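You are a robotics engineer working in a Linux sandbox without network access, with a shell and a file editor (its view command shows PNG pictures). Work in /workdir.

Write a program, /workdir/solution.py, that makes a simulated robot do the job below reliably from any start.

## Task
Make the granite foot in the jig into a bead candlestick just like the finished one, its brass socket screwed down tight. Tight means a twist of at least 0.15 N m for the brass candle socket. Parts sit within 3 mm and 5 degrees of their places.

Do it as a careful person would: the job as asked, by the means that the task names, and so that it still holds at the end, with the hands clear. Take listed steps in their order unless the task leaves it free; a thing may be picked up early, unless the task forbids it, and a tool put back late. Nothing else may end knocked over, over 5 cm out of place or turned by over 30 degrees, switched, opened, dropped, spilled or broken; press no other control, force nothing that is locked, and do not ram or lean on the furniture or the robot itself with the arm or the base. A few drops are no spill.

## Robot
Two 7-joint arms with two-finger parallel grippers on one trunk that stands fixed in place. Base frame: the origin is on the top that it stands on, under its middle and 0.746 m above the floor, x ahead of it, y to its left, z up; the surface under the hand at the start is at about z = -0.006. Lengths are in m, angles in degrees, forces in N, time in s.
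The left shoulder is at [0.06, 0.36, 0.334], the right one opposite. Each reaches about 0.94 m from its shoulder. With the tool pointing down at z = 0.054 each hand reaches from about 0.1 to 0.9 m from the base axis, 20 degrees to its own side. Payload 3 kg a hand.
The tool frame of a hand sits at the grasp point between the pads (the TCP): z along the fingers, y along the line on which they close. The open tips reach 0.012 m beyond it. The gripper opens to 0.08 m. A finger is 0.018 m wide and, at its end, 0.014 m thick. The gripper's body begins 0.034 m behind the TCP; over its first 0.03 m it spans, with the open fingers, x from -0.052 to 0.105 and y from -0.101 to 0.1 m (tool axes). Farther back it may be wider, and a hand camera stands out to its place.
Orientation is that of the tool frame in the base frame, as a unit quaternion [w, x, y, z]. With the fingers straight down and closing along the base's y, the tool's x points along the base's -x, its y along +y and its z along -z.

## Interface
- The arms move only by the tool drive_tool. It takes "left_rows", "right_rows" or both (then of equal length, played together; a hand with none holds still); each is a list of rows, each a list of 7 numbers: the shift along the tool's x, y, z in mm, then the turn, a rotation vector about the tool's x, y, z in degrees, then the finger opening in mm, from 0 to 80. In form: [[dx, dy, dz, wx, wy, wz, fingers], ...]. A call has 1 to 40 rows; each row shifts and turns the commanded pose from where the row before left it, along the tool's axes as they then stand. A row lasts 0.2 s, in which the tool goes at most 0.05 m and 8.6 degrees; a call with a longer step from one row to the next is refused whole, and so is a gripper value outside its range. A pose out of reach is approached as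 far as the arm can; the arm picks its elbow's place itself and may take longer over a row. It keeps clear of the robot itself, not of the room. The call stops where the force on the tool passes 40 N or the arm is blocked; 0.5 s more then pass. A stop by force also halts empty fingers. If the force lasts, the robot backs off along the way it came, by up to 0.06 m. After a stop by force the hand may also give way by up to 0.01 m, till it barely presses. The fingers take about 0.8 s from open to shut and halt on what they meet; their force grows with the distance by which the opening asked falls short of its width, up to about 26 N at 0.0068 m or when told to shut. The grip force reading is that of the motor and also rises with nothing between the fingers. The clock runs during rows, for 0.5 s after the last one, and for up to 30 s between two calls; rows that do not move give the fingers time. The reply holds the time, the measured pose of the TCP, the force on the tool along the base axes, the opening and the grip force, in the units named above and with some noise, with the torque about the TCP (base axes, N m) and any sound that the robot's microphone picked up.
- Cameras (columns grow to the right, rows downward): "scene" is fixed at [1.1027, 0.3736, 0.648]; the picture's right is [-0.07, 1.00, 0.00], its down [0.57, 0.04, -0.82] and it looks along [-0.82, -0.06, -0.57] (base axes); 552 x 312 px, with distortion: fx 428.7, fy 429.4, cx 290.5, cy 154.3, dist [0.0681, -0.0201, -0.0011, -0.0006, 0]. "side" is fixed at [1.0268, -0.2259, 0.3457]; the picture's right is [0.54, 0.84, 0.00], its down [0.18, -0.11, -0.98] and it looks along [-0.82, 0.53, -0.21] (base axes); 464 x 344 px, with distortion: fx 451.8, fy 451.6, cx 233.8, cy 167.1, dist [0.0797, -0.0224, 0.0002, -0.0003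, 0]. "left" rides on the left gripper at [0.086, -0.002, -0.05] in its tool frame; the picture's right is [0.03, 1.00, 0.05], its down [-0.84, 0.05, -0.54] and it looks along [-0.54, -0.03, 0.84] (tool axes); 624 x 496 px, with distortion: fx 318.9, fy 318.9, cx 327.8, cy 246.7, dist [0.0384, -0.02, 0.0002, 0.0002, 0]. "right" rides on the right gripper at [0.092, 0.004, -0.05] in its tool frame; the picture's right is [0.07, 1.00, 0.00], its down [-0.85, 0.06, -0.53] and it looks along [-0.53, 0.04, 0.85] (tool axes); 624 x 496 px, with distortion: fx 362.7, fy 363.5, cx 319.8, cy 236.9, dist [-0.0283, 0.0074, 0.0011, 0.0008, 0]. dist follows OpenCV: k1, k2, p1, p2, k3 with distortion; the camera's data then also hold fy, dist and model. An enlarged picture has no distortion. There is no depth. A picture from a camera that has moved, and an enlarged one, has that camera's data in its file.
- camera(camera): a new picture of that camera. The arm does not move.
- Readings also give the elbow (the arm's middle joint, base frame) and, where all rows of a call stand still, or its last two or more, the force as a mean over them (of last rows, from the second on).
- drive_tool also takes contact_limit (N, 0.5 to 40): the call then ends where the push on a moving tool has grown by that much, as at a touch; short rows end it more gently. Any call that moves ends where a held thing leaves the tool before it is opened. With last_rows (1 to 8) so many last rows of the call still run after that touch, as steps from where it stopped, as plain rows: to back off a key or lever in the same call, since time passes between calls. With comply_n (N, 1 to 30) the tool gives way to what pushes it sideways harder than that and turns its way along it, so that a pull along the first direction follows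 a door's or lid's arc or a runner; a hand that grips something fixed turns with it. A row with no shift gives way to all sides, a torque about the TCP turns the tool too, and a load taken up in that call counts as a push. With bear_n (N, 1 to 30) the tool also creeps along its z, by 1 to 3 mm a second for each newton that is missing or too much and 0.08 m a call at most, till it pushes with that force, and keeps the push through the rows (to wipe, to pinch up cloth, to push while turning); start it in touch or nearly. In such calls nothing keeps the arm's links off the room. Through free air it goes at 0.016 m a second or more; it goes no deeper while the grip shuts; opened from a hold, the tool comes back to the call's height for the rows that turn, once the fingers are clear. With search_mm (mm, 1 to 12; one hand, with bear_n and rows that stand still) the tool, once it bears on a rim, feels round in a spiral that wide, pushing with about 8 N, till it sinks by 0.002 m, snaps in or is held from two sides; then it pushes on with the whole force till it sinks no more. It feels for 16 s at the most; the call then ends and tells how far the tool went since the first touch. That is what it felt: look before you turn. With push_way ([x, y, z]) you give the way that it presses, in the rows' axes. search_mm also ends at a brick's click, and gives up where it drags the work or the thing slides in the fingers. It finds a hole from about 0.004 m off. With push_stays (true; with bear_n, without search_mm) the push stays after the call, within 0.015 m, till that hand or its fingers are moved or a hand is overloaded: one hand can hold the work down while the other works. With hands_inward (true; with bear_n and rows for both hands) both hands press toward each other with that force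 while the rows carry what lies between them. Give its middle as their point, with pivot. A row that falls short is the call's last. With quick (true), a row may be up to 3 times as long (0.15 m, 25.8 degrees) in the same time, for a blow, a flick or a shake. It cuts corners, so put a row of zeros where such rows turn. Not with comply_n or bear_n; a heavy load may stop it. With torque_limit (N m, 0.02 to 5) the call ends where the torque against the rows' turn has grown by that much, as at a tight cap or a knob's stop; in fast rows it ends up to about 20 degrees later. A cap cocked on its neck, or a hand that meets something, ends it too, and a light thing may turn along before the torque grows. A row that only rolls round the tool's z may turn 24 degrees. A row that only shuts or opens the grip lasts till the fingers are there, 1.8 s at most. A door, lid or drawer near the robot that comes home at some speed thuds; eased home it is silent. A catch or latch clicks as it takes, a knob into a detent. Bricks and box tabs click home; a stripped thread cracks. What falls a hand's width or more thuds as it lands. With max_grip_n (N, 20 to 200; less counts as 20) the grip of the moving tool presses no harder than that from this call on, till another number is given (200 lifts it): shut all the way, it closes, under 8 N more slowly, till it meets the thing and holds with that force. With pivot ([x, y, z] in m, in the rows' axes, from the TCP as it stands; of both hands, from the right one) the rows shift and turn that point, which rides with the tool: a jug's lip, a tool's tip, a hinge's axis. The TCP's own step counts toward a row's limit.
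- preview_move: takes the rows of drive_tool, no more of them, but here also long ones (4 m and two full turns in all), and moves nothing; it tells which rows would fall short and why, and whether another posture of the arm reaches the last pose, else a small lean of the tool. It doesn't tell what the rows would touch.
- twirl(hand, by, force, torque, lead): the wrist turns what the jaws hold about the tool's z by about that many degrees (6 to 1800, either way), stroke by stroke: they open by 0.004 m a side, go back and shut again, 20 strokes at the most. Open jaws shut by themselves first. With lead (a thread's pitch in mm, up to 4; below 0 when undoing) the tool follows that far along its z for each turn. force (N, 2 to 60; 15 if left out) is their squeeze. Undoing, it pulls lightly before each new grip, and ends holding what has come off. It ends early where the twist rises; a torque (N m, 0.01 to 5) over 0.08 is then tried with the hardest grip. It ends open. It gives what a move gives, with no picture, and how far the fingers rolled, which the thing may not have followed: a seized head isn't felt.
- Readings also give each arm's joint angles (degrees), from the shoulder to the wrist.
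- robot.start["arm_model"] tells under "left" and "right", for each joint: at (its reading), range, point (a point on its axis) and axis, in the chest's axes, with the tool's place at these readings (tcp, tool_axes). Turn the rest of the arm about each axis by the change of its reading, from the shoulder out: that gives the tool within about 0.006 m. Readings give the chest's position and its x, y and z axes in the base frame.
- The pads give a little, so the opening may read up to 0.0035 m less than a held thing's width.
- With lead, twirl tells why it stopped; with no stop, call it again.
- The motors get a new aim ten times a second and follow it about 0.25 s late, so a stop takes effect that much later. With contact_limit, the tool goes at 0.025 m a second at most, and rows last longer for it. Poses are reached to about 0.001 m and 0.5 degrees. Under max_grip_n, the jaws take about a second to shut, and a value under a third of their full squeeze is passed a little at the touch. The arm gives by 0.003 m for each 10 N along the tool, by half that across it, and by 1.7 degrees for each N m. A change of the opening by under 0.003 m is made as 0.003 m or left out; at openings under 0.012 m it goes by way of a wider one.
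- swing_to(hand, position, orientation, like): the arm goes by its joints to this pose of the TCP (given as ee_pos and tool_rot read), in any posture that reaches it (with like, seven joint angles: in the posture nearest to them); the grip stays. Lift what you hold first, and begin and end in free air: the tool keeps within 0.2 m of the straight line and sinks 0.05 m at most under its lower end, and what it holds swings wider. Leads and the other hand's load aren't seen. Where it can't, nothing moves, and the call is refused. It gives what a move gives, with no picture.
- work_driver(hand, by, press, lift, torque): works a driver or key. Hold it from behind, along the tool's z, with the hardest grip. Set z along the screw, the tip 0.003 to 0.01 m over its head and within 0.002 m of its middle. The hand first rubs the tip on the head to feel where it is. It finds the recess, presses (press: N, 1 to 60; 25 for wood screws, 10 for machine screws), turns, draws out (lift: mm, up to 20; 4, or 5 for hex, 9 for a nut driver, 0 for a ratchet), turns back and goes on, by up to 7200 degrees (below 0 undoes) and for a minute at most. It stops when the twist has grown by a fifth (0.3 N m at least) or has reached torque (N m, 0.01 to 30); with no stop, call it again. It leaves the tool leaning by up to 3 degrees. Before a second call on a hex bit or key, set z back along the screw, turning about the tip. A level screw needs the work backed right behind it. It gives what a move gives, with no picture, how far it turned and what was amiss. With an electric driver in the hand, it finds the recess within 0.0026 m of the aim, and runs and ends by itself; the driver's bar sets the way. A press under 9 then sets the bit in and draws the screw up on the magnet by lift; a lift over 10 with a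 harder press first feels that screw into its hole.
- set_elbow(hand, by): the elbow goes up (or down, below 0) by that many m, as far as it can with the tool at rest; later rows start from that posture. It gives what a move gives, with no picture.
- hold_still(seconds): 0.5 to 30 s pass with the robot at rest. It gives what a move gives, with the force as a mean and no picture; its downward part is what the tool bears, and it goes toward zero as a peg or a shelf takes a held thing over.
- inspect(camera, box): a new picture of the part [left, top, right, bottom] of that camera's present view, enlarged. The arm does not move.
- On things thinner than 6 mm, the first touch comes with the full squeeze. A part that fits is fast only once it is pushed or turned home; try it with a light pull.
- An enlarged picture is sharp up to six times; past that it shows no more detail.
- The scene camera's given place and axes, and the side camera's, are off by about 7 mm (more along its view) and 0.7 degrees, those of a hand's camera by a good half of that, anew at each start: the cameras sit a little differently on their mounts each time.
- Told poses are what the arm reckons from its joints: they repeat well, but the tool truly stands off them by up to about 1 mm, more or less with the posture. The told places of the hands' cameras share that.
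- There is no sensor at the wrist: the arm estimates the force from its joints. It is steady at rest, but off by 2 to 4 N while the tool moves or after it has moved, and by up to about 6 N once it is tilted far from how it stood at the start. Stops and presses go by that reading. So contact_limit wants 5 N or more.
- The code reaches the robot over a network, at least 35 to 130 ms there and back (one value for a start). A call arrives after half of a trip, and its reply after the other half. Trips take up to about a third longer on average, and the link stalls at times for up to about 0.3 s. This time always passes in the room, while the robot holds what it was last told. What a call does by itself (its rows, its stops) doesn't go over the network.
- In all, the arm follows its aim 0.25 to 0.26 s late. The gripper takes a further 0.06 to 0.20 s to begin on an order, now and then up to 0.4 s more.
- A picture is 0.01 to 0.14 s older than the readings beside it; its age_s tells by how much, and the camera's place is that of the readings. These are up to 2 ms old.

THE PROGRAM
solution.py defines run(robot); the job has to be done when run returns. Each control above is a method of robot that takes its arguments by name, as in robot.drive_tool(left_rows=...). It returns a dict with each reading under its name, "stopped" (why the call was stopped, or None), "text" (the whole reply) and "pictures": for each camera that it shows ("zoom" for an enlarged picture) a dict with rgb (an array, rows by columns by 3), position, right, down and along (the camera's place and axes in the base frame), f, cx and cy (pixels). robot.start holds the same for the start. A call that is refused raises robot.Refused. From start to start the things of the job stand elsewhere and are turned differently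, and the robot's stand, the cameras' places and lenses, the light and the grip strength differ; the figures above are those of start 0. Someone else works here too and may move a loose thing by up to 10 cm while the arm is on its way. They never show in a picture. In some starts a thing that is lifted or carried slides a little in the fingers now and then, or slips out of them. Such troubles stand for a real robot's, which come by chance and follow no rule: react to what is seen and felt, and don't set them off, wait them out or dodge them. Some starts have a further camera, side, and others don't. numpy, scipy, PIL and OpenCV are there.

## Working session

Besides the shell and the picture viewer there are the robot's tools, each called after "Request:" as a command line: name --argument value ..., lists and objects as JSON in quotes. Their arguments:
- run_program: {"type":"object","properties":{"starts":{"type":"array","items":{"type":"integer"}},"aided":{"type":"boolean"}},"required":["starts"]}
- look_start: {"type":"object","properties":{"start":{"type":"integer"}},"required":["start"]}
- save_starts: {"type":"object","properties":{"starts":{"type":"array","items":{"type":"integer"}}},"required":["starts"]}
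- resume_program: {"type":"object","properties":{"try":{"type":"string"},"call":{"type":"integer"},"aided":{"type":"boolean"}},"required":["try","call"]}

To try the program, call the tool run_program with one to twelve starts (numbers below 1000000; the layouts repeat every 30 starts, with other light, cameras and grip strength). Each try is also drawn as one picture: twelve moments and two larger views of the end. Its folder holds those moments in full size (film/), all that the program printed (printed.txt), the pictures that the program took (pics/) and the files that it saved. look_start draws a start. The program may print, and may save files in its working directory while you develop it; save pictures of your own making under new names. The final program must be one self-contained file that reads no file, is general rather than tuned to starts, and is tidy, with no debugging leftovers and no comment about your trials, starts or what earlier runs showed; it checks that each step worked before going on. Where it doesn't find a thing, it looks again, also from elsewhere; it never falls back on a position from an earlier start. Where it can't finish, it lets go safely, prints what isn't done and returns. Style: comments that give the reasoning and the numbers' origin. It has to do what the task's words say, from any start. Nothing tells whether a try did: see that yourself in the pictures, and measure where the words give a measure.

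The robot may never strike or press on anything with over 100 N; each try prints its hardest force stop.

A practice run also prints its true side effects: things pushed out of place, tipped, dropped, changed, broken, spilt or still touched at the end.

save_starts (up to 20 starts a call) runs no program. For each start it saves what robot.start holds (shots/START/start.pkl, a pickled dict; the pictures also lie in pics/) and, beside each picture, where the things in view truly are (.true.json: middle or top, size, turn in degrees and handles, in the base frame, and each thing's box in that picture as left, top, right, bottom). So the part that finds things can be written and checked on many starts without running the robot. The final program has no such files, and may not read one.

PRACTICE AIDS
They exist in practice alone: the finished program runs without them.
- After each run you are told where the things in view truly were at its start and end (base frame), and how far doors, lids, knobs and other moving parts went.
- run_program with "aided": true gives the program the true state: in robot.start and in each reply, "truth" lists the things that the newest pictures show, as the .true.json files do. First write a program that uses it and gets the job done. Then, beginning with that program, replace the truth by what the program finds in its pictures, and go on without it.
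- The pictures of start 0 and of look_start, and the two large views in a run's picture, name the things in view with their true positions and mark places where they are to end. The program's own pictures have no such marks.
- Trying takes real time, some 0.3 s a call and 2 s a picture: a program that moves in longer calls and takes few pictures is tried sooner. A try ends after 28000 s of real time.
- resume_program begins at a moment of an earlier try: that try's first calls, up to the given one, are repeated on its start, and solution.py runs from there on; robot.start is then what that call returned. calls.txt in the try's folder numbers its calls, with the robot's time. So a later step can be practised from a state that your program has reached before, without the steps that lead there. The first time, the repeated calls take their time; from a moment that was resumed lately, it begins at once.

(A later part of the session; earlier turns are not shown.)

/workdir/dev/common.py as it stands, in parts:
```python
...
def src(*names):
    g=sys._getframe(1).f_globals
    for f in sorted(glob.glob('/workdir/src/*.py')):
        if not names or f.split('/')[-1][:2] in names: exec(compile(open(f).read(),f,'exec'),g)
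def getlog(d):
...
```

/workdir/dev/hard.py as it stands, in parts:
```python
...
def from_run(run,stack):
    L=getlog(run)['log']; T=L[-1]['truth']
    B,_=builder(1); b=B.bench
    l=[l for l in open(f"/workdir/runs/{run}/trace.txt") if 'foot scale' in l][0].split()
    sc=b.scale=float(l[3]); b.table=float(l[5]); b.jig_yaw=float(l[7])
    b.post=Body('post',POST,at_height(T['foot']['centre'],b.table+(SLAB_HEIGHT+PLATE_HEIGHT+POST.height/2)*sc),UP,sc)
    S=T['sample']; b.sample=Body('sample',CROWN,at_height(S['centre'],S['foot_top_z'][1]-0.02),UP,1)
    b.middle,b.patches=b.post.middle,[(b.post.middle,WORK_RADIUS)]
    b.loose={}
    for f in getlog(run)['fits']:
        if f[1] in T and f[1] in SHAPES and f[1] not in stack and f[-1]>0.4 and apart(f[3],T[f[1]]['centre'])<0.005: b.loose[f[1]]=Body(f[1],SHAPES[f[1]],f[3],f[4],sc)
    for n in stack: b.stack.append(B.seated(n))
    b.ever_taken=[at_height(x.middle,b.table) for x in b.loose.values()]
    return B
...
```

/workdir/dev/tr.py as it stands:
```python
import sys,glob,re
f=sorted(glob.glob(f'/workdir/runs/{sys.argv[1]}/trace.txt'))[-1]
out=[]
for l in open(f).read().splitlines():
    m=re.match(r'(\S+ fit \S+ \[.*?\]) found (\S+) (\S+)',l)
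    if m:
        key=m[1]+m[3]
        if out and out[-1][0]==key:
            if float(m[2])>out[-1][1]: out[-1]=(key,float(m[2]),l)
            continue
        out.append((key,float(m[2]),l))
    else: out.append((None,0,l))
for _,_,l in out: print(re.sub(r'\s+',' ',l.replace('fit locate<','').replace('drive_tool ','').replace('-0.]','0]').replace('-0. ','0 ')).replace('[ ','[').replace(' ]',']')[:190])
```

```bash
cd /workdir/dev && python tr.py 044_start94 2>/dev/null | grep -v "colour\|scan\|clutter" | tail -42; cat show.py; cat full.py
```

```text
931/158 twirl roll_socket<screw_down at [147.2 -8.7 175.5] w 43.7 g 0.0 F [-0.6, 1.4, -0.9] 150.0 (2, np.float64(-23.6))
942/158 twirl roll_socket<screw_down at [147.7 -8.7 175.] w 44.2 g 0.2 F [-0.8, -0.1, -0.4] 150.0 (2, np.float64(-23.4))
953/158 twirl roll_socket<screw_down at [147.3 -9.1 174.5] w 44.2 g 0.1 F [1.7, -0.5, -0.4] 150.0 (2, np.float64(-23.8))
964/158 twirl roll_socket<screw_down at [147.5 -8.8 174.] w 44.0 g 0.0 F [-0.6, -1.1, 1.1] 150.0 (2, np.float64(-23.7))
975/158 twirl roll_socket<screw_down at [147.3 -8.4 173.8] w 44.2 g 0.1 F [-0.1, -0.2, 0.4] 150.0 (2, np.float64(-22.9))
993/158 twirl roll_socket<screw_down at [147.2 -8.4 174.] w 43.7 g 0.1 F [-0.7, -0.3, -0.4] the twist at the wrist rose to the torque asked for 37.0 (2, np.float64(-155.6))
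1008/158 twirl roll_socket<screw_down at [148.3 -7.5 173.7] w 43.4 g 0.1 F [-0.5, -0.2, -0.3] the twist at the wrist rose to the torque asked for 8.0 (2, np.float64(-144.1))
1015/158 went look from the side right cost 0.6 tilt -30 150 [49. -13. -8. 156. 34. 53. -134.] gap 45.0 
1017/159 went look from the side right cost 0.7 tilt -30 225 [69. 19. -6. 112. 11. 78. -167.] gap 45.0 
1017/160 sample ['teal+', 'cream+', 'red+', 'yellow+', 'blue+']
1020/160 went look from the side right cost 0.4 tilt -12 255 [76. -7. 0. 133. 0. 66. -179.] gap 45.0 
1022/161 went look from the side right cost 0.4 tilt -12 165 [62. -25. -4. 152. 12. 57. -113.] gap 45.0 
1022/162 check_whole [160, 161] found 0.65 socket at [147.7 -8.4 164.1] axis [0 0 1.] s 0.988 err [-0.3 -0.4 -0.9]
1022/162 !! check_whole<persist the socket is not seen down on the pan
1025/162 went look from the side right cost 0.7 tilt -30 195 [43. 10. 10. 126. 17. 69. -152.] gap 45.0 
1026/163 went look from the side right cost 0.6 tilt -30 255 [75. 22. 1. 107. 0. 81. -179.] gap 45.0 
1026/164 sample ['teal+', 'cream+', 'red+', 'yellow+', 'blue+']
1029/164 went look from the side right cost 0.3 tilt -12 255 [76. -7. 0. 133. 0. 66. -179.] gap 45.0 
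1031/165 went look from the side right cost 0.7 tilt -12 195 [91. -17. -27. 142. 2. 61. -131.] gap 45.0 
1031/166 check_whole [164, 165] found 0.65 socket at [147.8 -8.2 164.4] axis [0 0 1.] s 0.987 err [-0.2 -0.2 -0.6]
1031/166 !! check_whole<persist the socket is not seen down on the pan
1034/166 went look from the side right cost 0.5 tilt -30 255 [75. 22. 1. 107. 0. 81. -179.] gap 45.0 
1036/167 went look from the side right cost 0.5 tilt -30 195 [43. 10. 10. 126. 17. 69. -152.] gap 45.0 
1036/168 sample ['teal+', 'cream+', 'red+', 'yellow+', 'blue+']
1039/168 went look from the side right cost 0.6 tilt -12 270 [62. -8. 18. 133. 0. 66. -191.] gap 45.0 
1041/169 went look from the side right cost 0.9 tilt -12 210 [31. -14. 34. 138. 16. 65. -155.] gap 45.0 
1041/170 check_whole [168, 169] found 0.66 socket at [147.6 -8.4 164.1] axis [0 0 1.] s 0.988 err [-0.4 -0.4 -0.9]
1041/170 !! check_whole<persist the socket is not seen down on the pan
1043/170 went look from the side right cost 0.7 tilt -30 240 [61. 22. 10. 109. 2. 80. -170.] gap 45.0 
1062/171 went look from the side left cost 1.3 tilt -30 150 [49. 18. 8. 115. 11. 75. -158.] gap 45.0 
1062/172 sample ['teal+', 'cream+', 'red+', 'yellow+', 'blue+']
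1065/172 went look from the side left cost 1.1 tilt -12 120 [70. -4. 1. 128. 3. 67. -170.] gap 45.0 
1068/173 went look from the side left cost 1.8 tilt -12 180 [116. -32. -55. 145. -17. 61. -104.] gap 45.0 
1068/174 check_whole [172, 173] found 0.66 socket at [147.8 -8.5 164.4] axis [0 0. 1.] s 0.988 err [-0.2 -0.5 -0.6]
1068/174 !! check_whole<persist the socket is not seen down on the pan
1071/174 went look from the side left cost 1.2 tilt -30 150 [63. 18. -6. 114. 15. 76. -161.] gap 45.0 
1074/175 went look from the side left cost 1.6 tilt -30 210 [0 -16. 40. 154. 45. 60. -143.] gap 45.0 
1074/176 sample ['teal+', 'cream+', 'red+', 'yellow+', 'blue+']
1078/176 went look from the side left cost 1.0 tilt -12 120 [70. -4. 1. 128. 3. 67. -170.] gap 45.0 
1081/177 went look from the side left cost 2.0 tilt -12 225 [36. -41. 22. 162. 31. 59. -98.] gap 45.0 
1081/178 check_whole [176, 177] found 0.66 socket at [147.6 -8.4 164.5] axis [0 0. 1.] s 0.988 err [-0.4 -0.4 -0.5]
1081/178 !! check_whole<persist the socket is not seen down on the pan
from common import *
src()
D=getlog(sys.argv[1]); L=D['log']
if len(sys.argv)==2:
    print(' '.join(f"{i}:{e['tag']}" for i,e in enumerate(L) if i==0 or e['tag']!=L[i-1]['tag']),len(L)); sys.exit()
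sel=eval(sys.argv[2]); n=int(sys.argv[3]); sc=float(sys.argv[4])
ims=[]
for i in sel:
    if i>=len(L): continue
    e=L[i]; v=View(pic(e),e['err'] if e['err'] is not None else (0,)*6); k=sc*624/v.size[0]
    im=cv2.resize(v.rgb,None,fx=k,fy=k,interpolation=cv2.INTER_AREA)
    fits=[f for f in D.get('fits',[]) if i in f[0]]
    if fits and len(sys.argv)<6:
        _,name,prof,m,a,s,f=max(fits,key=lambda f:f[-1])
        dots(im,(v.project(Body(name,Shape(prof/MM),m,a,s).outline(v)[0])+.5)*k-.5,r=0.8)
    ims.append(label(im,f"{i} {e['tag']}"))
save('log.png',grid(ims,n))
after(Bench,'measure_foot',lambda r,s:tr('foot scale %.3f table %.4f yaw %d'%(s.scale,s.table,s.jig_yaw),NOWTR.get('foot')))
after(Bench,'read_candlestick',lambda r,s,*a:tr('sample',[b.name+'+-'[int(b.axis[2]<0)] for b in r]))
after(Bench,'scan',lambda r,s,*a:tr('scan','%.2f'%r[0]))
after(Bench,'clutter_in',lambda r,s,*a:tr('clutter',len(r)))
after(Builder,'add',lambda r,s,n:tr('== added',n))
after(globals(),'colour_match',lambda r,v,b:callers(1,3) in ('scan','candidates','confirm') or tr('   colour',b.name,'%.2f'%r))
_run=run
def run(robot):
    t0=time.time()
    try: _run(spy(robot))
    except Exception: traceback.print_exc()
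    dump(); print('real',round(time.time()-t0),'cpu',round(time.process_time()),now())
STEPS=16
TW=[]
after(Rig,'twist',lambda r,s,h:TW.append(r))
after(Builder,'swing_socket',lambda r,s,*a:tr('twist %.2f'%(TW[-2]-TW[-1])))
```

```bash
cd /workdir/dev && python tr.py 044_start94 2>/dev/null | grep "on_seat\|foot\|thread\|put_on_rod" | cut -c1-200; for r in 93 95 96 98 99 104 105 106 108; do python tr.py 044_start$r 2>/dev/null | grep "foot scale\|check_whole \[" | cut -c1-150; done; cat ../src/35_find.py
```

```text
66/34 locate_post [31, 33] found 0.61 thread at [148. -7.9 147.2] axis [0 0. 1.] s 0.997 
91/38 locate_post [35, 37] found 0.11 thread at [-108.1 166. 140.3] axis [0. 0 1.] s 0.880 err [-256.1 174. -9.5]
109/44 locate_post [39, 42] found 0.46 thread at [147.5 -8.3 145.3] axis [0. 0. 1.] s 1.003 err [-0.5 -0.3 -3.7]
109/44 foot scale 0.964 table -0.0091 yaw 44 {'name': 'granite foot', 'centre': [0.148, -0.008, 0.078], 'size': [0.071, 0.071, 0.154], 'yaw': 44.0, 'tilt': 0, 'foot_top_z': [0.001, 0.155]}
261/71 put_on_rod [69, 70] found 0.21 thread at [147.6 -7.7 148.2] axis [0. 0 1.] s 1.021 err [-0.4 0.3 -3.]
261/71 !! put_on_rod<add the rod's tip is not seen clearly
265/73 put_on_rod [71, 72] found 0.34 thread at [147.3 -8.5 150.7] axis [0. 0 1.] s 0.992 err [-0.7 -0.5 -0.5]
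276/74 feel<put_on_rod at [150. -12.7 59.3] w 28.3 g 18.0 F [-1.6, -0.6, 0.6] 
284/75 on_seat [74] found 0.64 teal at [146.5 -10.5 45.1] axis [0. 0 1.] s 0.967 err [-0.5 -1.5 6.1]
335/86 put_on_rod [84, 85] found 0.34 thread at [147. -9. 147.8] axis [0 0 1.] s 0.992 err [0. 0. -3.5]
344/87 feel<put_on_rod at [146.5 -8.9 120.2] w 24.4 g 18.4 F [-1.2, -0.4, 0.3] 
352/88 on_seat [87] found 0.00 cream at [145.6 -10.4 55.2] axis [0. 0. 1.] s 0.964 err [-1.4 -2.4 -6.8]
356/90 on_seat [88, 89] found 0.61 cream at [147. -8.5 61.2] axis [0 0.01 1.] s 0.994 err [0 -0.5 -0.8]
389/98 put_on_rod [96, 97] found 0.64 thread at [147. -9.1 150.8] axis [0 0 1.] s 1.008 err [0. -0.1 -0.4]
399/99 feel<put_on_rod at [148.4 -13.1 87.7] w 30.2 g 17.6 F [-0.9, 0.0, 1.4] stopped in row 18 (left hand): the force on the tool changed by as muc 
407/100 on_seat [99] found 0.67 red at [146.5 -9. 90.9] axis [0 0 1.] s 0.967 err [-0.5 0. 4.9]
440/108 put_on_rod [106, 107] found 0.45 thread at [147.4 -9.2 150.7] axis [0 0. 1.] s 1.004 err [0.4 -0.2 -0.5]
449/109 feel<put_on_rod at [150.8 -9.7 115.4] w 26.3 g 17.7 F [-0.8, 1.0, 2.3] stopped in row 12 (left hand): the force on the tool changed by as muc 
455/110 on_seat [109] found 0.65 yellow at [147.7 -10.4 116.1] axis [0 0. 1.] s 0.968 err [-0.3 -1.4 5.1]
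463/112 on_seat [110, 111] found 0.72 yellow at [147.5 -9.2 110.3] axis [-0.01 0. 1.] s 0.993 err [-0.5 -0.2 -0.7]
520/120 put_on_rod [118, 119] found 0.36 thread at [147.7 -8.4 149.2] axis [0 0 1.] s 1.015 err [0.7 0.6 -1.9]
528/121 feel<put_on_rod at [150.6 -8.2 139.4] w 27.4 g 17.8 F [1.6, 0.8, 2.3] stopped in row 8 (right hand): the force on the tool changed by as muc 
534/122 on_seat [121] found 0.69 blue at [148.2 -9. 137.6] axis [-0.01 -0.03 1.] s 0.966 err [0.2 -1. 4.6]
544/124 on_seat [122, 123] found 0.63 blue at [148.3 -8.2 132.3] axis [0. 0. 1.] s 0.992 err [0.3 -0.2 -0.7]
667/132 put_on_rod [130, 131] found 0.66 thread at [147.8 -8.7 151.2] axis [0. 0. 1.] s 1.010 err [0.8 0.3 0]
673/133 feel<put_on_rod at [152.9 -3.6 161.] w 52.6 g 16.9 F [-1.8, -0.1, 2.9] stopped in row 4 (right hand): the force on the tool changed by as muc 
679/134 on_seat [133] found 0.88 pan at [148.9 -8.7 153.3] axis [0 0. 1.] s 0.966 err [0.9 -0.7 4.3]
686/136 on_seat [134, 135] found 0.82 pan at [148. -8. 148.5] axis [0 0 1.] s 0.992 err [0 0 -0.5]
771/151 put_on_rod [149, 150] found 0.48 thread at [147. -9. 150.5] axis [0 0 1.] s 0.986 err [0 0. -0.8]
796/152 feel_for_hole<put_on_rod at [151.1 -7.2 174.6] w 27.4 g 18.2 F [-1.4, 0.2, 7.2] 
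802/153 on_seat [152] found 0.67 socket at [149.9 -8.4 172.4] axis [0. 0. 1.] s 0.967 err [2.9 -0.4 3.4]
810/155 on_seat [153, 154] found 0.66 socket at [147.6 -8.1 169.1] axis [0 0 1.] s 0.989 err [0.6 -0.1 0.1]
814/157 on_seat [155, 156] found 0.65 socket at [147.3 -8.3 168.8] axis [0 0. 1.] s 0.991 err [0.3 -0.3 -0.2]
81/44 foot scale 0.986 table -0.0059 yaw 44 {'name': 'granite foot', 'centre': [0.325, -0.268, 0.081], 'size': [0.071, 0.071, 0.154], 'yaw': 136.0, 't
836/152 check_whole [150, 151] found 0.64 socket at [324.8 -267.2 167.8] axis [0 0. 1.] s 0.980 err [-0.2 0.8 -0.2]
87/48 foot scale 0.985 table -0.0071 yaw 50 {'name': 'granite foot', 'centre': [0.401, -0.248, 0.08], 'size': [0.071, 0.071, 0.155], 'yaw': 142.0, 'ti
784/154 check_whole [152, 153] found 0.68 socket at [401.3 -247.7 166.9] axis [0 0. 1.] s 0.990 err [0.3 0.3 -0.1]
84/44 foot scale 0.923 table -0.0075 yaw 84 {'name': 'granite foot', 'centre': [0.231, -0.047, 0.072], 'size': [0.067, 0.067, 0.146], 'yaw': -96.0, 't
815/149 check_whole [147, 148] found 0.57 socket at [230.6 -47.4 155.2] axis [0. 0 1.] s 0.927 err [-1.4 0.6 0.2]
84/44 foot scale 1.011 table -0.0081 yaw 86 {'name': 'granite foot', 'centre': [0.266, -0.084, 0.08], 'size': [0.073, 0.073, 0.159], 'yaw': -93.0, 'ti
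767/146 check_whole [144, 145] found 0.56 socket at [266.5 -84.1 169.9] axis [0 0 1.] s 1.014 err [0.5 -0.1 -0.1]
82/44 foot scale 0.944 table -0.0063 yaw 52 {'name': 'granite foot', 'centre': [0.407, -0.179, 0.076], 'size': [0.068, 0.068, 0.149], 'yaw': 141.0, 't
758/144 check_whole [142, 143] found 0.68 socket at [406.7 -178.9 160.3] axis [0 0. 1.] s 0.947 err [-0.3 0.1 0.3]
104/44 foot scale 0.956 table -0.0079 yaw 52 {'name': 'granite foot', 'centre': [0.399, -0.198, 0.076], 'size': [0.069, 0.069, 0.15], 'yaw': 142.0, 't
772/144 check_whole [142, 143] found 0.68 socket at [399. -198.2 159.7] axis [0. 0. 1.] s 0.958 err [0 -0.2 -1.3]
123/48 foot scale 1.030 table -0.0058 yaw 88 {'name': 'granite foot', 'centre': [0.224, 0.461, 0.085], 'size': [0.074, 0.074, 0.161], 'yaw': -91.0, 't
837/150 check_whole [148, 149] found 0.69 socket at [224.4 460.5 175.8] axis [0. 0 1.] s 1.030 err [0.4 -0.5 -0.2]
108/44 foot scale 0.959 table -0.0013 yaw 38 {'name': 'granite foot', 'centre': [0.23, 0.143, 0.082], 'size': [0.07, 0.07, 0.151], 'yaw': -142.0, 'til
953/146 check_whole [144, 145] found 0.65 socket at [230.1 142.9 167.9] axis [0. 0 1.] s 0.965 err [-0.9 -0.1 0.9]
89/44 foot scale 0.928 table -0.0040 yaw 52 {'name': 'granite foot', 'centre': [0.217, 0.034, 0.078], 'size': [0.067, 0.067, 0.145], 'yaw': 52.0, 'til
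862/147 check_whole [145, 146] found 0.69 socket at [217.3 34.8 159.4] axis [0 0 1.] s 0.928 err [0.3 0.8 -0.6]


# ---------------------------------------------------------------------------
# Recognising things
# ---------------------------------------------------------------------------

# Ranges of hue (degrees) and saturation, wide enough for lamplight and daylight alike.
COLOURS = {"teal": (143, 198, 0.3, 1), "green": (75, 135, 0.3, 1), "blue": (210, 258, 0.18, 1),
           "purple": (262, 330, 0.25, 1), "red": (345, 375, 0.5, 1), "yellow": (33, 63, 0.6, 1),
           "cream": (10, 75, 0, 0.55), "pan": (10, 75, 0, 0.48), "socket": (18, 56, 0.38, 1),
           "pan's underside": (-5, 32, 0.45, 1)}
RIGHT_COLOUR = 0.35     # share of a part's surface that has to be within its range; the rest may be glint or shade
WOOD_LIKE = ("yellow", "socket", "cream")       # colour tells these neither from the table nor surely apart
# How a part can come to rest, as its axis' angle over the horizontal.
REST_ANGLES = {"yellow": (90, 41, 0), "blue": (90, 14, -90), "pan": (90, -90), "socket": (90, 18, 0, -90)}


def colour_likeness(name, rgb):
    hsv = cv2.cvtColor(np.float32(rgb).reshape(1, -1, 3) / 255, cv2.COLOR_RGB2HSV).reshape(np.shape(rgb))
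    hue, saturation = hsv[..., 0], hsv[..., 1]
    first, last, palest, fullest = COLOURS[name]
    off_hue = np.abs((hue - (first + last) / 2 + 180) % 360 - 180) - (last - first) / 2
    off_hue = np.maximum(off_hue, 0) * np.clip(saturation / 0.1 - 1, 0, 1)      # white has no hue
    off_saturation = np.maximum(np.maximum(palest - saturation, saturation - fullest), 0)
    glare = np.sort(rgb)[..., 1] > 250       # in full sun any colour can burn out
    return np.maximum(np.exp(-(off_hue / 7) ** 2 - (off_saturation / 0.09) ** 2), 0.4 * glare)


def colour_match(views, body):
    colours = np.vstack([view.colours(body.surface(view)) for view in views])
    name = "pan's underside" if body.name == "pan" and body.axis[2] < 0 else body.name
    return colour_likeness(name, colours).mean() if len(colours) else 0.0


def paleness(view, body):
    """How much more blue a part sends back than the table round it: about twice as much if it is white."""
    ring = body.middle + (body.radius + 8 * MM) * np.array([heading(way) for way in range(0, 360, 10)]) @ view.axes
    blue = np.percentile([0, *view.colours(body.surface(view))[:, 2]], 93)
    return np.inf if blue > 215 else (blue + 5) / (np.median(view.colours(ring)[:, 2]) + 5)


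def peaks(score, least, spacing):
    """Pixels and values of the local maxima over least, best first."""
    rows, columns = np.nonzero((score == ndimage.maximum_filter(score, int(spacing) * 2 + 1)) & (score > least))
    order = np.argsort(-score[rows, columns])
    return np.column_stack([columns, rows])[order], score[rows, columns][order]


def well_apart(scored, distance):
    """Of entries that begin with a score and a place, the best at each place."""
    kept = []
    for entry in sorted(scored, key=lambda entry: -entry[0]):
        if all(apart(entry[1], other[1]) > distance for other in kept):
            kept.append(entry)
    return kept


def pixels_per_mm(view):
    return view.pixels_per_metre(view.on_level(view.size / 2, 0.0)) * MM


def blurred(image, sigma):
    return cv2.GaussianBlur(np.float32(image), (0, 0), sigma, borderType=cv2.BORDER_CONSTANT)


def granite_places(views):
    """Where slabs of speckled stone may be, likeliest first. Little else has strong edges
    in all directions within a few mm, all over a patch as wide as a foot."""
    found = []
    for view in views:
        mm = pixels_per_mm(view)
        gy, gx = np.gradient(blurred(np.log(view.rgb.min(2) + 20.0), 0.5 * mm) * mm)
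        xx, yy, xy = (blurred(product, 2.5 * mm) for product in (gx * gx, gy * gy, gx * gy))
        weaker = np.sqrt(np.abs(xx + yy - np.hypot(xx - yy, 2 * xy)) / 2)
        pixels, shares = peaks(blurred((weaker > 0.07) & (view.covered == 0), 25 * mm), 0.3, 40 * mm)
        found += zip(shares, view.on_level(pixels, SLAB_HEIGHT))
    return [place for _, place in well_apart(found, 0.08)]


def roundness(view, radius):
    """How well the edges at about this distance from each pixel run round it."""
    mm = pixels_per_mm(view)
    half = int((radius / MM + 7) * mm)
    y, x = np.mgrid[-half:half + 1, -half:half + 1]
    ring = np.exp(-0.5 * ((np.hypot(x, y) / mm - radius / MM) / 2.2) ** 2)
    ring = ring / ring.sum() * np.exp(2j * np.arctan2(y, x))
    cosine, sine, strength = cv2.split(view.edges(1.0))
    weight = strength ** 2 / (strength ** 2 + FAINT_EDGE ** 2) * (view.covered == 0)

    def round_ring(image, kernel):
        return cv2.filter2D(image * weight, -1, kernel, borderType=cv2.BORDER_CONSTANT)

    # A straight edge that grazes the ring scores too, so what all runs one way is taken off.
    one_way = np.hypot(round_ring(cosine, np.abs(ring)), round_ring(sine, np.abs(ring)))
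    return round_ring(cosine, ring.real) + round_ring(sine, ring.imag) - 0.5 * one_way


def likely_pixels(view, name, scale):
    """The few places in a picture from above that are roundish and coloured like a part."""
    mm, radius = pixels_per_mm(view), SHAPES[name].radius * scale
    colour = np.max([colour_likeness(side, view.rgb) for side in COLOURS if side.startswith(name)], 0)
    return peaks(roundness(view, radius) * blurred(colour, 0.4 * radius / MM * mm), 0.03, 12 * mm)[0][:4]


def resting_poses(name, scale, view, pixel, level, yaw_step):
    """The ways a part may lie on a surface at this level so as to show at this pixel."""
    shape, bodies = SHAPES[name], []
    for angle in np.radians(REST_ANGLES.get(name, (90, 0))):
        above = scale * ((shape.profile - [0, shape.height / 2]) @ [np.cos(angle), -np.sin(angle)]).max()
        span = 1 if np.cos(angle) < 0.1 else 180 if angle == 0 and name in SAME_BOTH_WAYS else 360
        axes = [heading(yaw) * np.cos(angle) + UP * np.sin(angle) for yaw in range(0, span, yaw_step)]
        bodies += [Body(name, shape, view.on_level(pixel, level + above), axis, scale) for axis in axes]
    if name == "pan":       # its two sides have much the same outline, but one is white and one is copper
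        return [max(bodies, key=lambda body: colour_match([view], body))]
    return bodies


def locate_held(view, body, pivot, closing):
    """A part that was gripped at pivot; since then it may have slid, or tipped about the pads' closing line."""
    def evidence(fit):
        """A ball's outline fits at any tip, and nearly at any distance; the true pose also accounts for the rim
        of the bore. Most parts stay as they were gripped, so 10 mm or 40 degrees away takes twice the evidence."""
        seen, found = fit
        change = np.linalg.norm(seen.middle - body.middle) / 0.01 + angle_between(seen.axis, body.axis) / 40
        return found * np.sqrt(view.shows(seen.outline(view)[0]).sum()) / (1 + change)

    fits = []
    for tip, further in itertools.product(range(-24, 25, 8), (-5, 0, 5)):
        guess = replace(body, middle=body.middle - pivot).moved(pivot, turn(closing, tip))
        shifts = grid_points(range(-2, 3), range(-12, 13), [further]) * MM @ view.axes
        fits.append(locate([view], [guess], MM, shifts, 2, shift=(2, 2, 2), lean=4, grow=0.006))
    return max(fits, key=evidence)


def square_outline(middle, half, yaw):
    along = np.repeat([heading(yaw + more) for more in range(0, 360, 90)], 15, 0)
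    return middle + half * (np.cross(along, UP) + np.tile(np.linspace(-0.9, 0.9, 15), 4)[:, None] * along), along


def locate_post(low, high, base, doubt):
    """The collar near base in the low pictures, then the threaded tip over it in the high ones.
    The polished rod between them is no use: its highlights are stronger than its outline."""
    collars = [Body("collar", COLLAR, base, UP, scale) for scale in (0.95, 1.04)]
    collar, collar_found = locate(low, collars, 1.3 * MM, shifts_within(1.3 * MM, doubt, 0.013), 8, grow=0.04)
    middle = collar.at(0) + (POST.height - THREAD.height / 2) * collar.scale * UP
    thread = Body("thread", THREAD, middle, UP, collar.scale)
    thread, thread_found = locate(high, [thread], 0.5 * MM, shifts_within(0.5 * MM, 3 * MM, 4 * MM), 8, grow=0.02)
    scale = (thread.at(1)[2] - collar.at(0)[2]) / POST.height
    return Body("post", POST, (thread.at(1) + collar.at(0)) / 2, UP, scale), min(collar_found, thread_found)


def read_beads(views, crown, level):
    """The beads of a finished candlestick that stands at this level, from the bottom up: of all
    the orders that fill the space under its pan, the one whose colours and outlines fit best."""
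    tallness = (crown.at(0)[2] - level) / PAN_LEVEL
    shapes = {name: SHAPES[name].stretched(tallness / crown.scale) for name in BEADS}

    # The beads' flanks get about half of their light from the table, which fills most of each picture.
    tints = [np.sqrt(np.median(view.rgb, (0, 1)) + 1) for view in views]

    def rate(bead):
        colours = []
        for view, tint in zip(views, tints):
            points = bead.surface(view)
            flank = np.abs(points[:, 2] - bead.middle[2]) < 0.3 * bead.height
            seen = view.colours(points[flank & crown.shape.visible(crown.own(points), crown.own(view.eye))])
            colours += list(seen[seen.max(1) < 250] * tint.min() / tint)
        colour = colour_likeness(bead.name, colours).mean() if colours else 0.4
        return colour / 2 + support(views, bead.outline, shifts_within(MM, MM, MM), MM).max(), colour, bead

    @cache
    def rated(name, top_mm):
        middle = at_height(crown.middle, level + tallness * (top_mm * MM - SHAPES[name].height / 2))
        return max((rate(Body(name, shapes[name], middle, way_up * UP, crown.scale))
                    for way_up in ((1,) if name in SAME_BOTH_WAYS else (1, -1))), key=lambda rating: rating[0])

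    orders = []
    for names in itertools.chain(*(itertools.permutations(BEADS, count) for count in (4, 5, 6))):
        tops = SLAB_HEIGHT + COLLAR.height + np.cumsum([SHAPES[name].height for name in names])
        if abs(tops[-1] - PAN_LEVEL) < 5 * MM:
            scores, colours, beads = zip(*(rated(name, round(top / MM)) for name, top in zip(names, tops)))
            orders.append((np.mean(scores), min(colours), beads))
    (runner_up, _, _), (best, colour, beads) = sorted(orders, key=lambda order: order[0])[-2:]
    if colour < 0.2 or best < runner_up + 0.03:
        raise Setback("not every bead of the candlestick is clear")
    return beads
```

```bash
cd /workdir/dev && python show.py 044_start94 "[38,39,41,42,69,70]" 3 0.6 && cat > t.py <<'E'
from common import *
src()
import glob,os
rows=[]
for d in sorted(glob.glob('/workdir/runs/0[234]*_start*')):
    r=os.path.basename(d)
    if int(r[:3])<29 or not os.path.exists(d+'/trace.txt'): continue
    l=[l for l in open(d+'/trace.txt') if 'foot scale' in l]
    if not l: continue
    sc=float(l[0].split()[3]); T=eval(l[0][l[0].index('{'):]); n=int(l[0].split()[0].split('/')[1])
    F=getlog(r)['fits']
    c=[f for f in F if f[1]=='collar' and max(f[0])<n]; c=[f for f in c if f[0]==c[-1][0]]; c=max(c,key=lambda f:f[-1])
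    t=[f for f in F if f[1]=='thread' and max(f[0])<n]; t=[f for f in t if f[0]==t[-1][0]]
    k=[f for f in F if f[1]=='socket' and len(f[0])==2 and f[-1]>0.5]
    tb=max(t,key=lambda f:f[-1]); alt=[f for f in t if abs(f[3][2]-tb[3][2])>0.0012]
    print(r,'true~%.3f'%(T['size'][2]/0.1565),'sock %.3f'%(k[-1][5] if k else 0),'tip %.3f collar %.3f'%(sc,c[5]),'found %.2f %.2f'%(c[-1],tb[-1]),'alt %.2f'%max([f[-1] for f in alt]+[0]))
E
python t.py 2>&1 | tail -60
```

```text
029_start30 true~1.003 sock 0.999 tip 0.999 collar 1.004 found 0.43 0.69 alt 0.45
029_start31 true~0.958 sock 0.956 tip 0.956 collar 0.960 found 0.40 0.66 alt 0.44
029_start37 true~1.029 sock 1.022 tip 1.022 collar 1.027 found 0.42 0.66 alt 0.43
029_start45 true~1.029 sock 1.028 tip 1.028 collar 1.031 found 0.48 0.57 alt 0.37
029_start46 true~0.965 sock 0.000 tip 0.959 collar 0.964 found 0.45 0.73 alt 0.46
029_start49 true~0.984 sock 0.980 tip 0.980 collar 0.984 found 0.42 0.59 alt 0.46
029_start52 true~0.965 sock 0.961 tip 0.961 collar 0.963 found 0.37 0.46 alt 0.33
029_start53 true~1.048 sock 0.000 tip 1.051 collar 1.052 found 0.40 0.40 alt 0.27
029_start54 true~1.010 sock 1.003 tip 1.003 collar 1.007 found 0.39 0.53 alt 0.38
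029_start55 true~1.067 sock 1.068 tip 1.068 collar 1.071 found 0.38 0.52 alt 0.36
029_start56 true~0.990 sock 0.986 tip 0.986 collar 0.990 found 0.40 0.52 alt 0.37
029_start57 true~0.958 sock 0.944 tip 0.944 collar 0.950 found 0.38 0.57 alt 0.43
032_start46 true~0.965 sock 0.959 tip 0.959 collar 0.965 found 0.44 0.72 alt 0.45
032_start53 true~1.048 sock 1.053 tip 1.053 collar 1.054 found 0.40 0.47 alt 0.33
032_start57 true~0.958 sock 0.948 tip 0.948 collar 0.953 found 0.39 0.67 alt 0.48
032_start58 true~0.971 sock 0.959 tip 0.959 collar 0.965 found 0.40 0.49 alt 0.41
032_start61 true~0.958 sock 0.953 tip 0.953 collar 0.958 found 0.41 0.54 alt 0.42
032_start69 true~0.952 sock 0.942 tip 0.942 collar 0.946 found 0.41 0.61 alt 0.40
032_start71 true~1.003 sock 0.000 tip 1.000 collar 1.003 found 0.40 0.64 alt 0.42
032_start72 true~1.010 sock 0.000 tip 1.009 collar 1.013 found 0.40 0.39 alt 0.31
032_start73 true~0.946 sock 0.000 tip 0.943 collar 0.947 found 0.39 0.50 alt 0.31
032_start77 true~1.073 sock 1.061 tip 1.061 collar 1.066 found 0.42 0.57 alt 0.32
032_start80 true~0.978 sock 0.959 tip 0.959 collar 0.970 found 0.40 0.55 alt 0.52
032_start85 true~1.067 sock 1.063 tip 1.063 collar 1.067 found 0.43 0.62 alt 0.41
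034_start71 true~1.003 sock 1.003 tip 1.001 collar 1.002 found 0.42 0.56 alt 0.36
034_start72 true~1.010 sock 1.009 tip 1.009 collar 1.012 found 0.41 0.42 alt 0.31
034_start73 true~0.946 sock 0.945 tip 0.935 collar 0.947 found 0.40 0.45 alt 0.38
034_start80 true~0.978 sock 0.973 tip 0.957 collar 0.969 found 0.41 0.55 alt 0.52
034_start85 true~1.067 sock 1.064 tip 1.061 collar 1.065 found 0.43 0.63 alt 0.43
034_start86 true~0.990 sock 0.984 tip 0.988 collar 0.991 found 0.45 0.56 alt 0.34
034_start87 true~0.958 sock 0.953 tip 0.948 collar 0.953 found 0.36 0.63 alt 0.46
034_start88 true~0.971 sock 0.970 tip 0.970 collar 0.973 found 0.43 0.54 alt 0.40
034_start89 true~0.965 sock 0.967 tip 0.965 collar 0.967 found 0.42 0.42 alt 0.33
034_start90 true~1.003 sock 1.006 tip 1.003 collar 1.005 found 0.45 0.48 alt 0.32
034_start91 true~0.958 sock 0.000 tip 0.952 collar 0.958 found 0.44 0.73 alt 0.49
034_start92 true~1.048 sock 1.047 tip 1.045 collar 1.051 found 0.45 0.54 alt 0.38
044_start100 true~1.029 sock 0.000 tip 1.027 collar 1.031 found 0.36 0.59 alt 0.44
044_start104 true~0.958 sock 0.958 tip 0.956 collar 0.960 found 0.37 0.51 alt 0.41
044_start105 true~1.029 sock 1.030 tip 1.030 collar 1.032 found 0.43 0.69 alt 0.43
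044_start106 true~0.965 sock 0.965 tip 0.959 collar 0.963 found 0.43 0.73 alt 0.47
044_start108 true~0.927 sock 0.928 tip 0.928 collar 0.928 found 0.44 0.45 alt 0.33
044_start93 true~0.984 sock 0.980 tip 0.986 collar 0.985 found 0.37 0.45 alt 0.39
044_start94 true~0.984 sock 0.988 tip 0.964 collar 0.991 found 0.42 0.46 alt 0.42
044_start95 true~0.990 sock 0.990 tip 0.985 collar 0.988 found 0.37 0.56 alt 0.42
044_start96 true~0.933 sock 0.927 tip 0.923 collar 0.926 found 0.36 0.58 alt 0.42
044_start97 true~1.029 sock 0.000 tip 1.022 collar 1.027 found 0.42 0.63 alt 0.43
044_start98 true~1.016 sock 1.014 tip 1.011 collar 1.014 found 0.40 0.62 alt 0.42
044_start99 true~0.952 sock 0.947 tip 0.944 collar 0.948 found 0.40 0.68 alt 0.44
```

View /workdir/view/log.png

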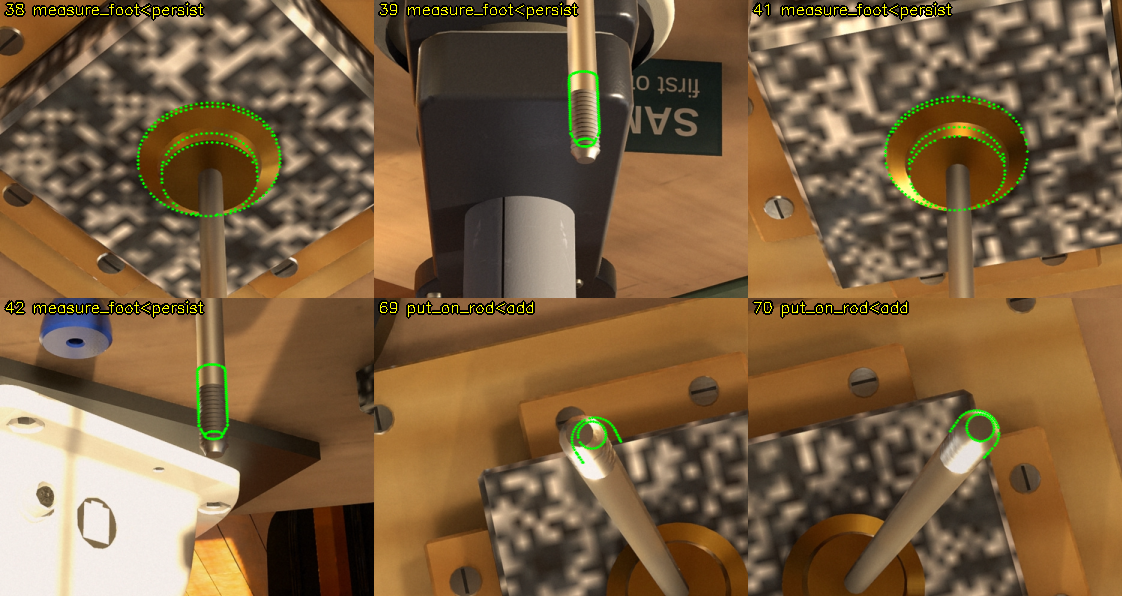

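```bash
cd /workdir/dev && cat moved.py; cat fake.py; cat ed.py; grep -n "refus\|short" ../runs/044_start100/trace.txt | cut -c1-330 | head -12
```

```text
from common import *
for run in sorted(glob.glob('/workdir/runs/'+sys.argv[1])):
    run=run.split('/')[-1]
    try: L=getlog(run)['log']
    except Exception: continue
    last={}; out=[]
    for i,e in enumerate(L):
        for k,t in e['truth'].items():
            c=np.array(t['centre'])
            if k in last and 'letter' not in k and np.linalg.norm(c-last[k])>0.004 and abs(c[2]-last[k][2])<0.01: out.append('%s %dmm@%d(%s)'%(k,np.linalg.norm(c-last[k])*1e3,e['t'],e['tag'][:14]))
            last[k]=c
    print(run,out)
from common import *
import time
src()
np.set_printoptions(suppress=True,linewidth=200)
def layout(s):
    T={kind(n):t for n,t in truth(s).items() if any(w in n for w in ('clay bead','drip pan','candle','granite foot','sample sign'))}
    try: T={**json.load(open('/workdir/dev/extra.json')).get(str(s),{}),**T}
    except FileNotFoundError: pass
    return T
def builder(s):
    T=layout(s); st=load(s)
    if 'foot' not in T: return None,T
    class R:
        start=st
        def camera(self,camera): return st
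    B=Builder(R()); b=B.bench; f=T['foot']; b.scale=sc=f['size'][2]/0.1573
    for h in HANDS: st[h+'_joint angles']=RESTING.copy()
    b.table=f['foot_top_z'][0]-PLATE_HEIGHT*sc
    b.post=Body('post',POST,at_height(f['centre'],f['foot_top_z'][1]-POST.height*sc/2),UP,sc); b.jig_yaw=f['yaw']
    S=T.get('sample',dict(centre=[2,2,0],foot_top_z=[0,.18])); b.sample=Body('sample',CROWN,at_height(S['centre'],S['foot_top_z'][1]-0.02),UP,1)
    b.middle,b.patches=b.post.middle,[(b.post.middle,WORK_RADIUS)]
    for n in SHAPES:
        if n in T: b.loose[n]=Body(n,SHAPES[n],np.array(T[n]['centre']),UP if n!='socket' else -heading(T[n]['yaw']),sc)
    b.ever_taken=[at_height(x.middle,b.table) for x in b.loose.values()]
    return B,T
def tilt(o): R=o.poses[-1][1]; return round(np.degrees(np.arctan2(R[2,0],-R[2,2])))
if __name__=='__main__':
  for s in eval(sys.argv[1]):
    B,T=builder(s)
    if not B: print(s,'no foot'); continue
    out=[];t0=time.time()
    for n in 'teal cream red yellow blue pan socket'.split():
        o=next(B.rig.workable(B.grip_options(B.bench.loose[n],NO_BALLS),afresh=True),None)
        out.append(n[:3]+(':NONE' if o is None else ':%s%d%s %.1f'%(o.hand[0],tilt(o),('' if o.detail else 'FETCH')+'/'*int(apart(o.poses[0][0],o.poses[-1][0])>.01)+'^'*int(o.above>0),o.cost)+(str(o.joints.round().astype(int)).replace('  ',' ') if o and (abs(o.joints[2])>50 or abs(o.joints[4])>90 or joint_room(o.joints)<10) else '')))
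        B.bench.stack.append(B.seated(n)); B.bench.loose.pop(n)
    print(s,*out,'%.0fs'%(time.time()-t0),flush=True)
def sub(f,*pairs):
    import glob
    p=glob.glob(f'/workdir/src/{f}*.py')[0]; s=open(p).read()
    for a,b in zip(pairs[::2],pairs[1::2]):
        assert s.count(a)>=1,('missing',a)
        s=s.replace(a,b)
    open(p,'w').write(s)
def fn(f,name,new):
    """replace a whole def (method or function) by new text"""
    import glob,ast
    p=glob.glob(f'/workdir/src/{f}*.py')[0]; s=open(p).read()
    n=[n for n in ast.walk(ast.parse(s)) if isinstance(n,ast.FunctionDef) and n.name==name]
    assert len(n)==1,(name,len(n)); n=n[0]
    L=s.split('\n'); a=min([n.lineno]+[d.lineno for d in n.decorator_list])-1; b=n.end_lineno
    new=new.strip('\n')
    if not new:
        while b<len(L) and not L[b].strip(): b+=1
    L[a:b]=new.split('\n') if new else []
    open(p,'w').write('\n'.join(L))
461:308/92 !! call<swing swing_to was refused: it found no way there; nothing moved
465:321/92 !! call<swing swing_to was refused: it found no way there; nothing moved
470:374/92 !! call<swing swing_to was refused: it found no way there; nothing moved
487:423/97 !! call<swing swing_to was refused: it found no way there; nothing moved
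490:459/97 !! call<swing swing_to was refused: it found no way there; nothing moved
493:476/97 !! call<swing swing_to was refused: it found no way there; nothing moved
510:526/102 !! call<swing swing_to was refused: it found no way there; nothing moved
513:543/102 !! call<swing swing_to was refused: it found no way there; nothing moved
516:575/102 !! call<swing swing_to was refused: it found no way there; nothing moved
535:622/107 !! call<swing swing_to was refused: it found no way there; nothing moved
539:640/107 !! call<swing swing_to was refused: it found no way there; nothing moved
542:642/107 !! call<swing swing_to was refused: it found no way there; nothing moved
```

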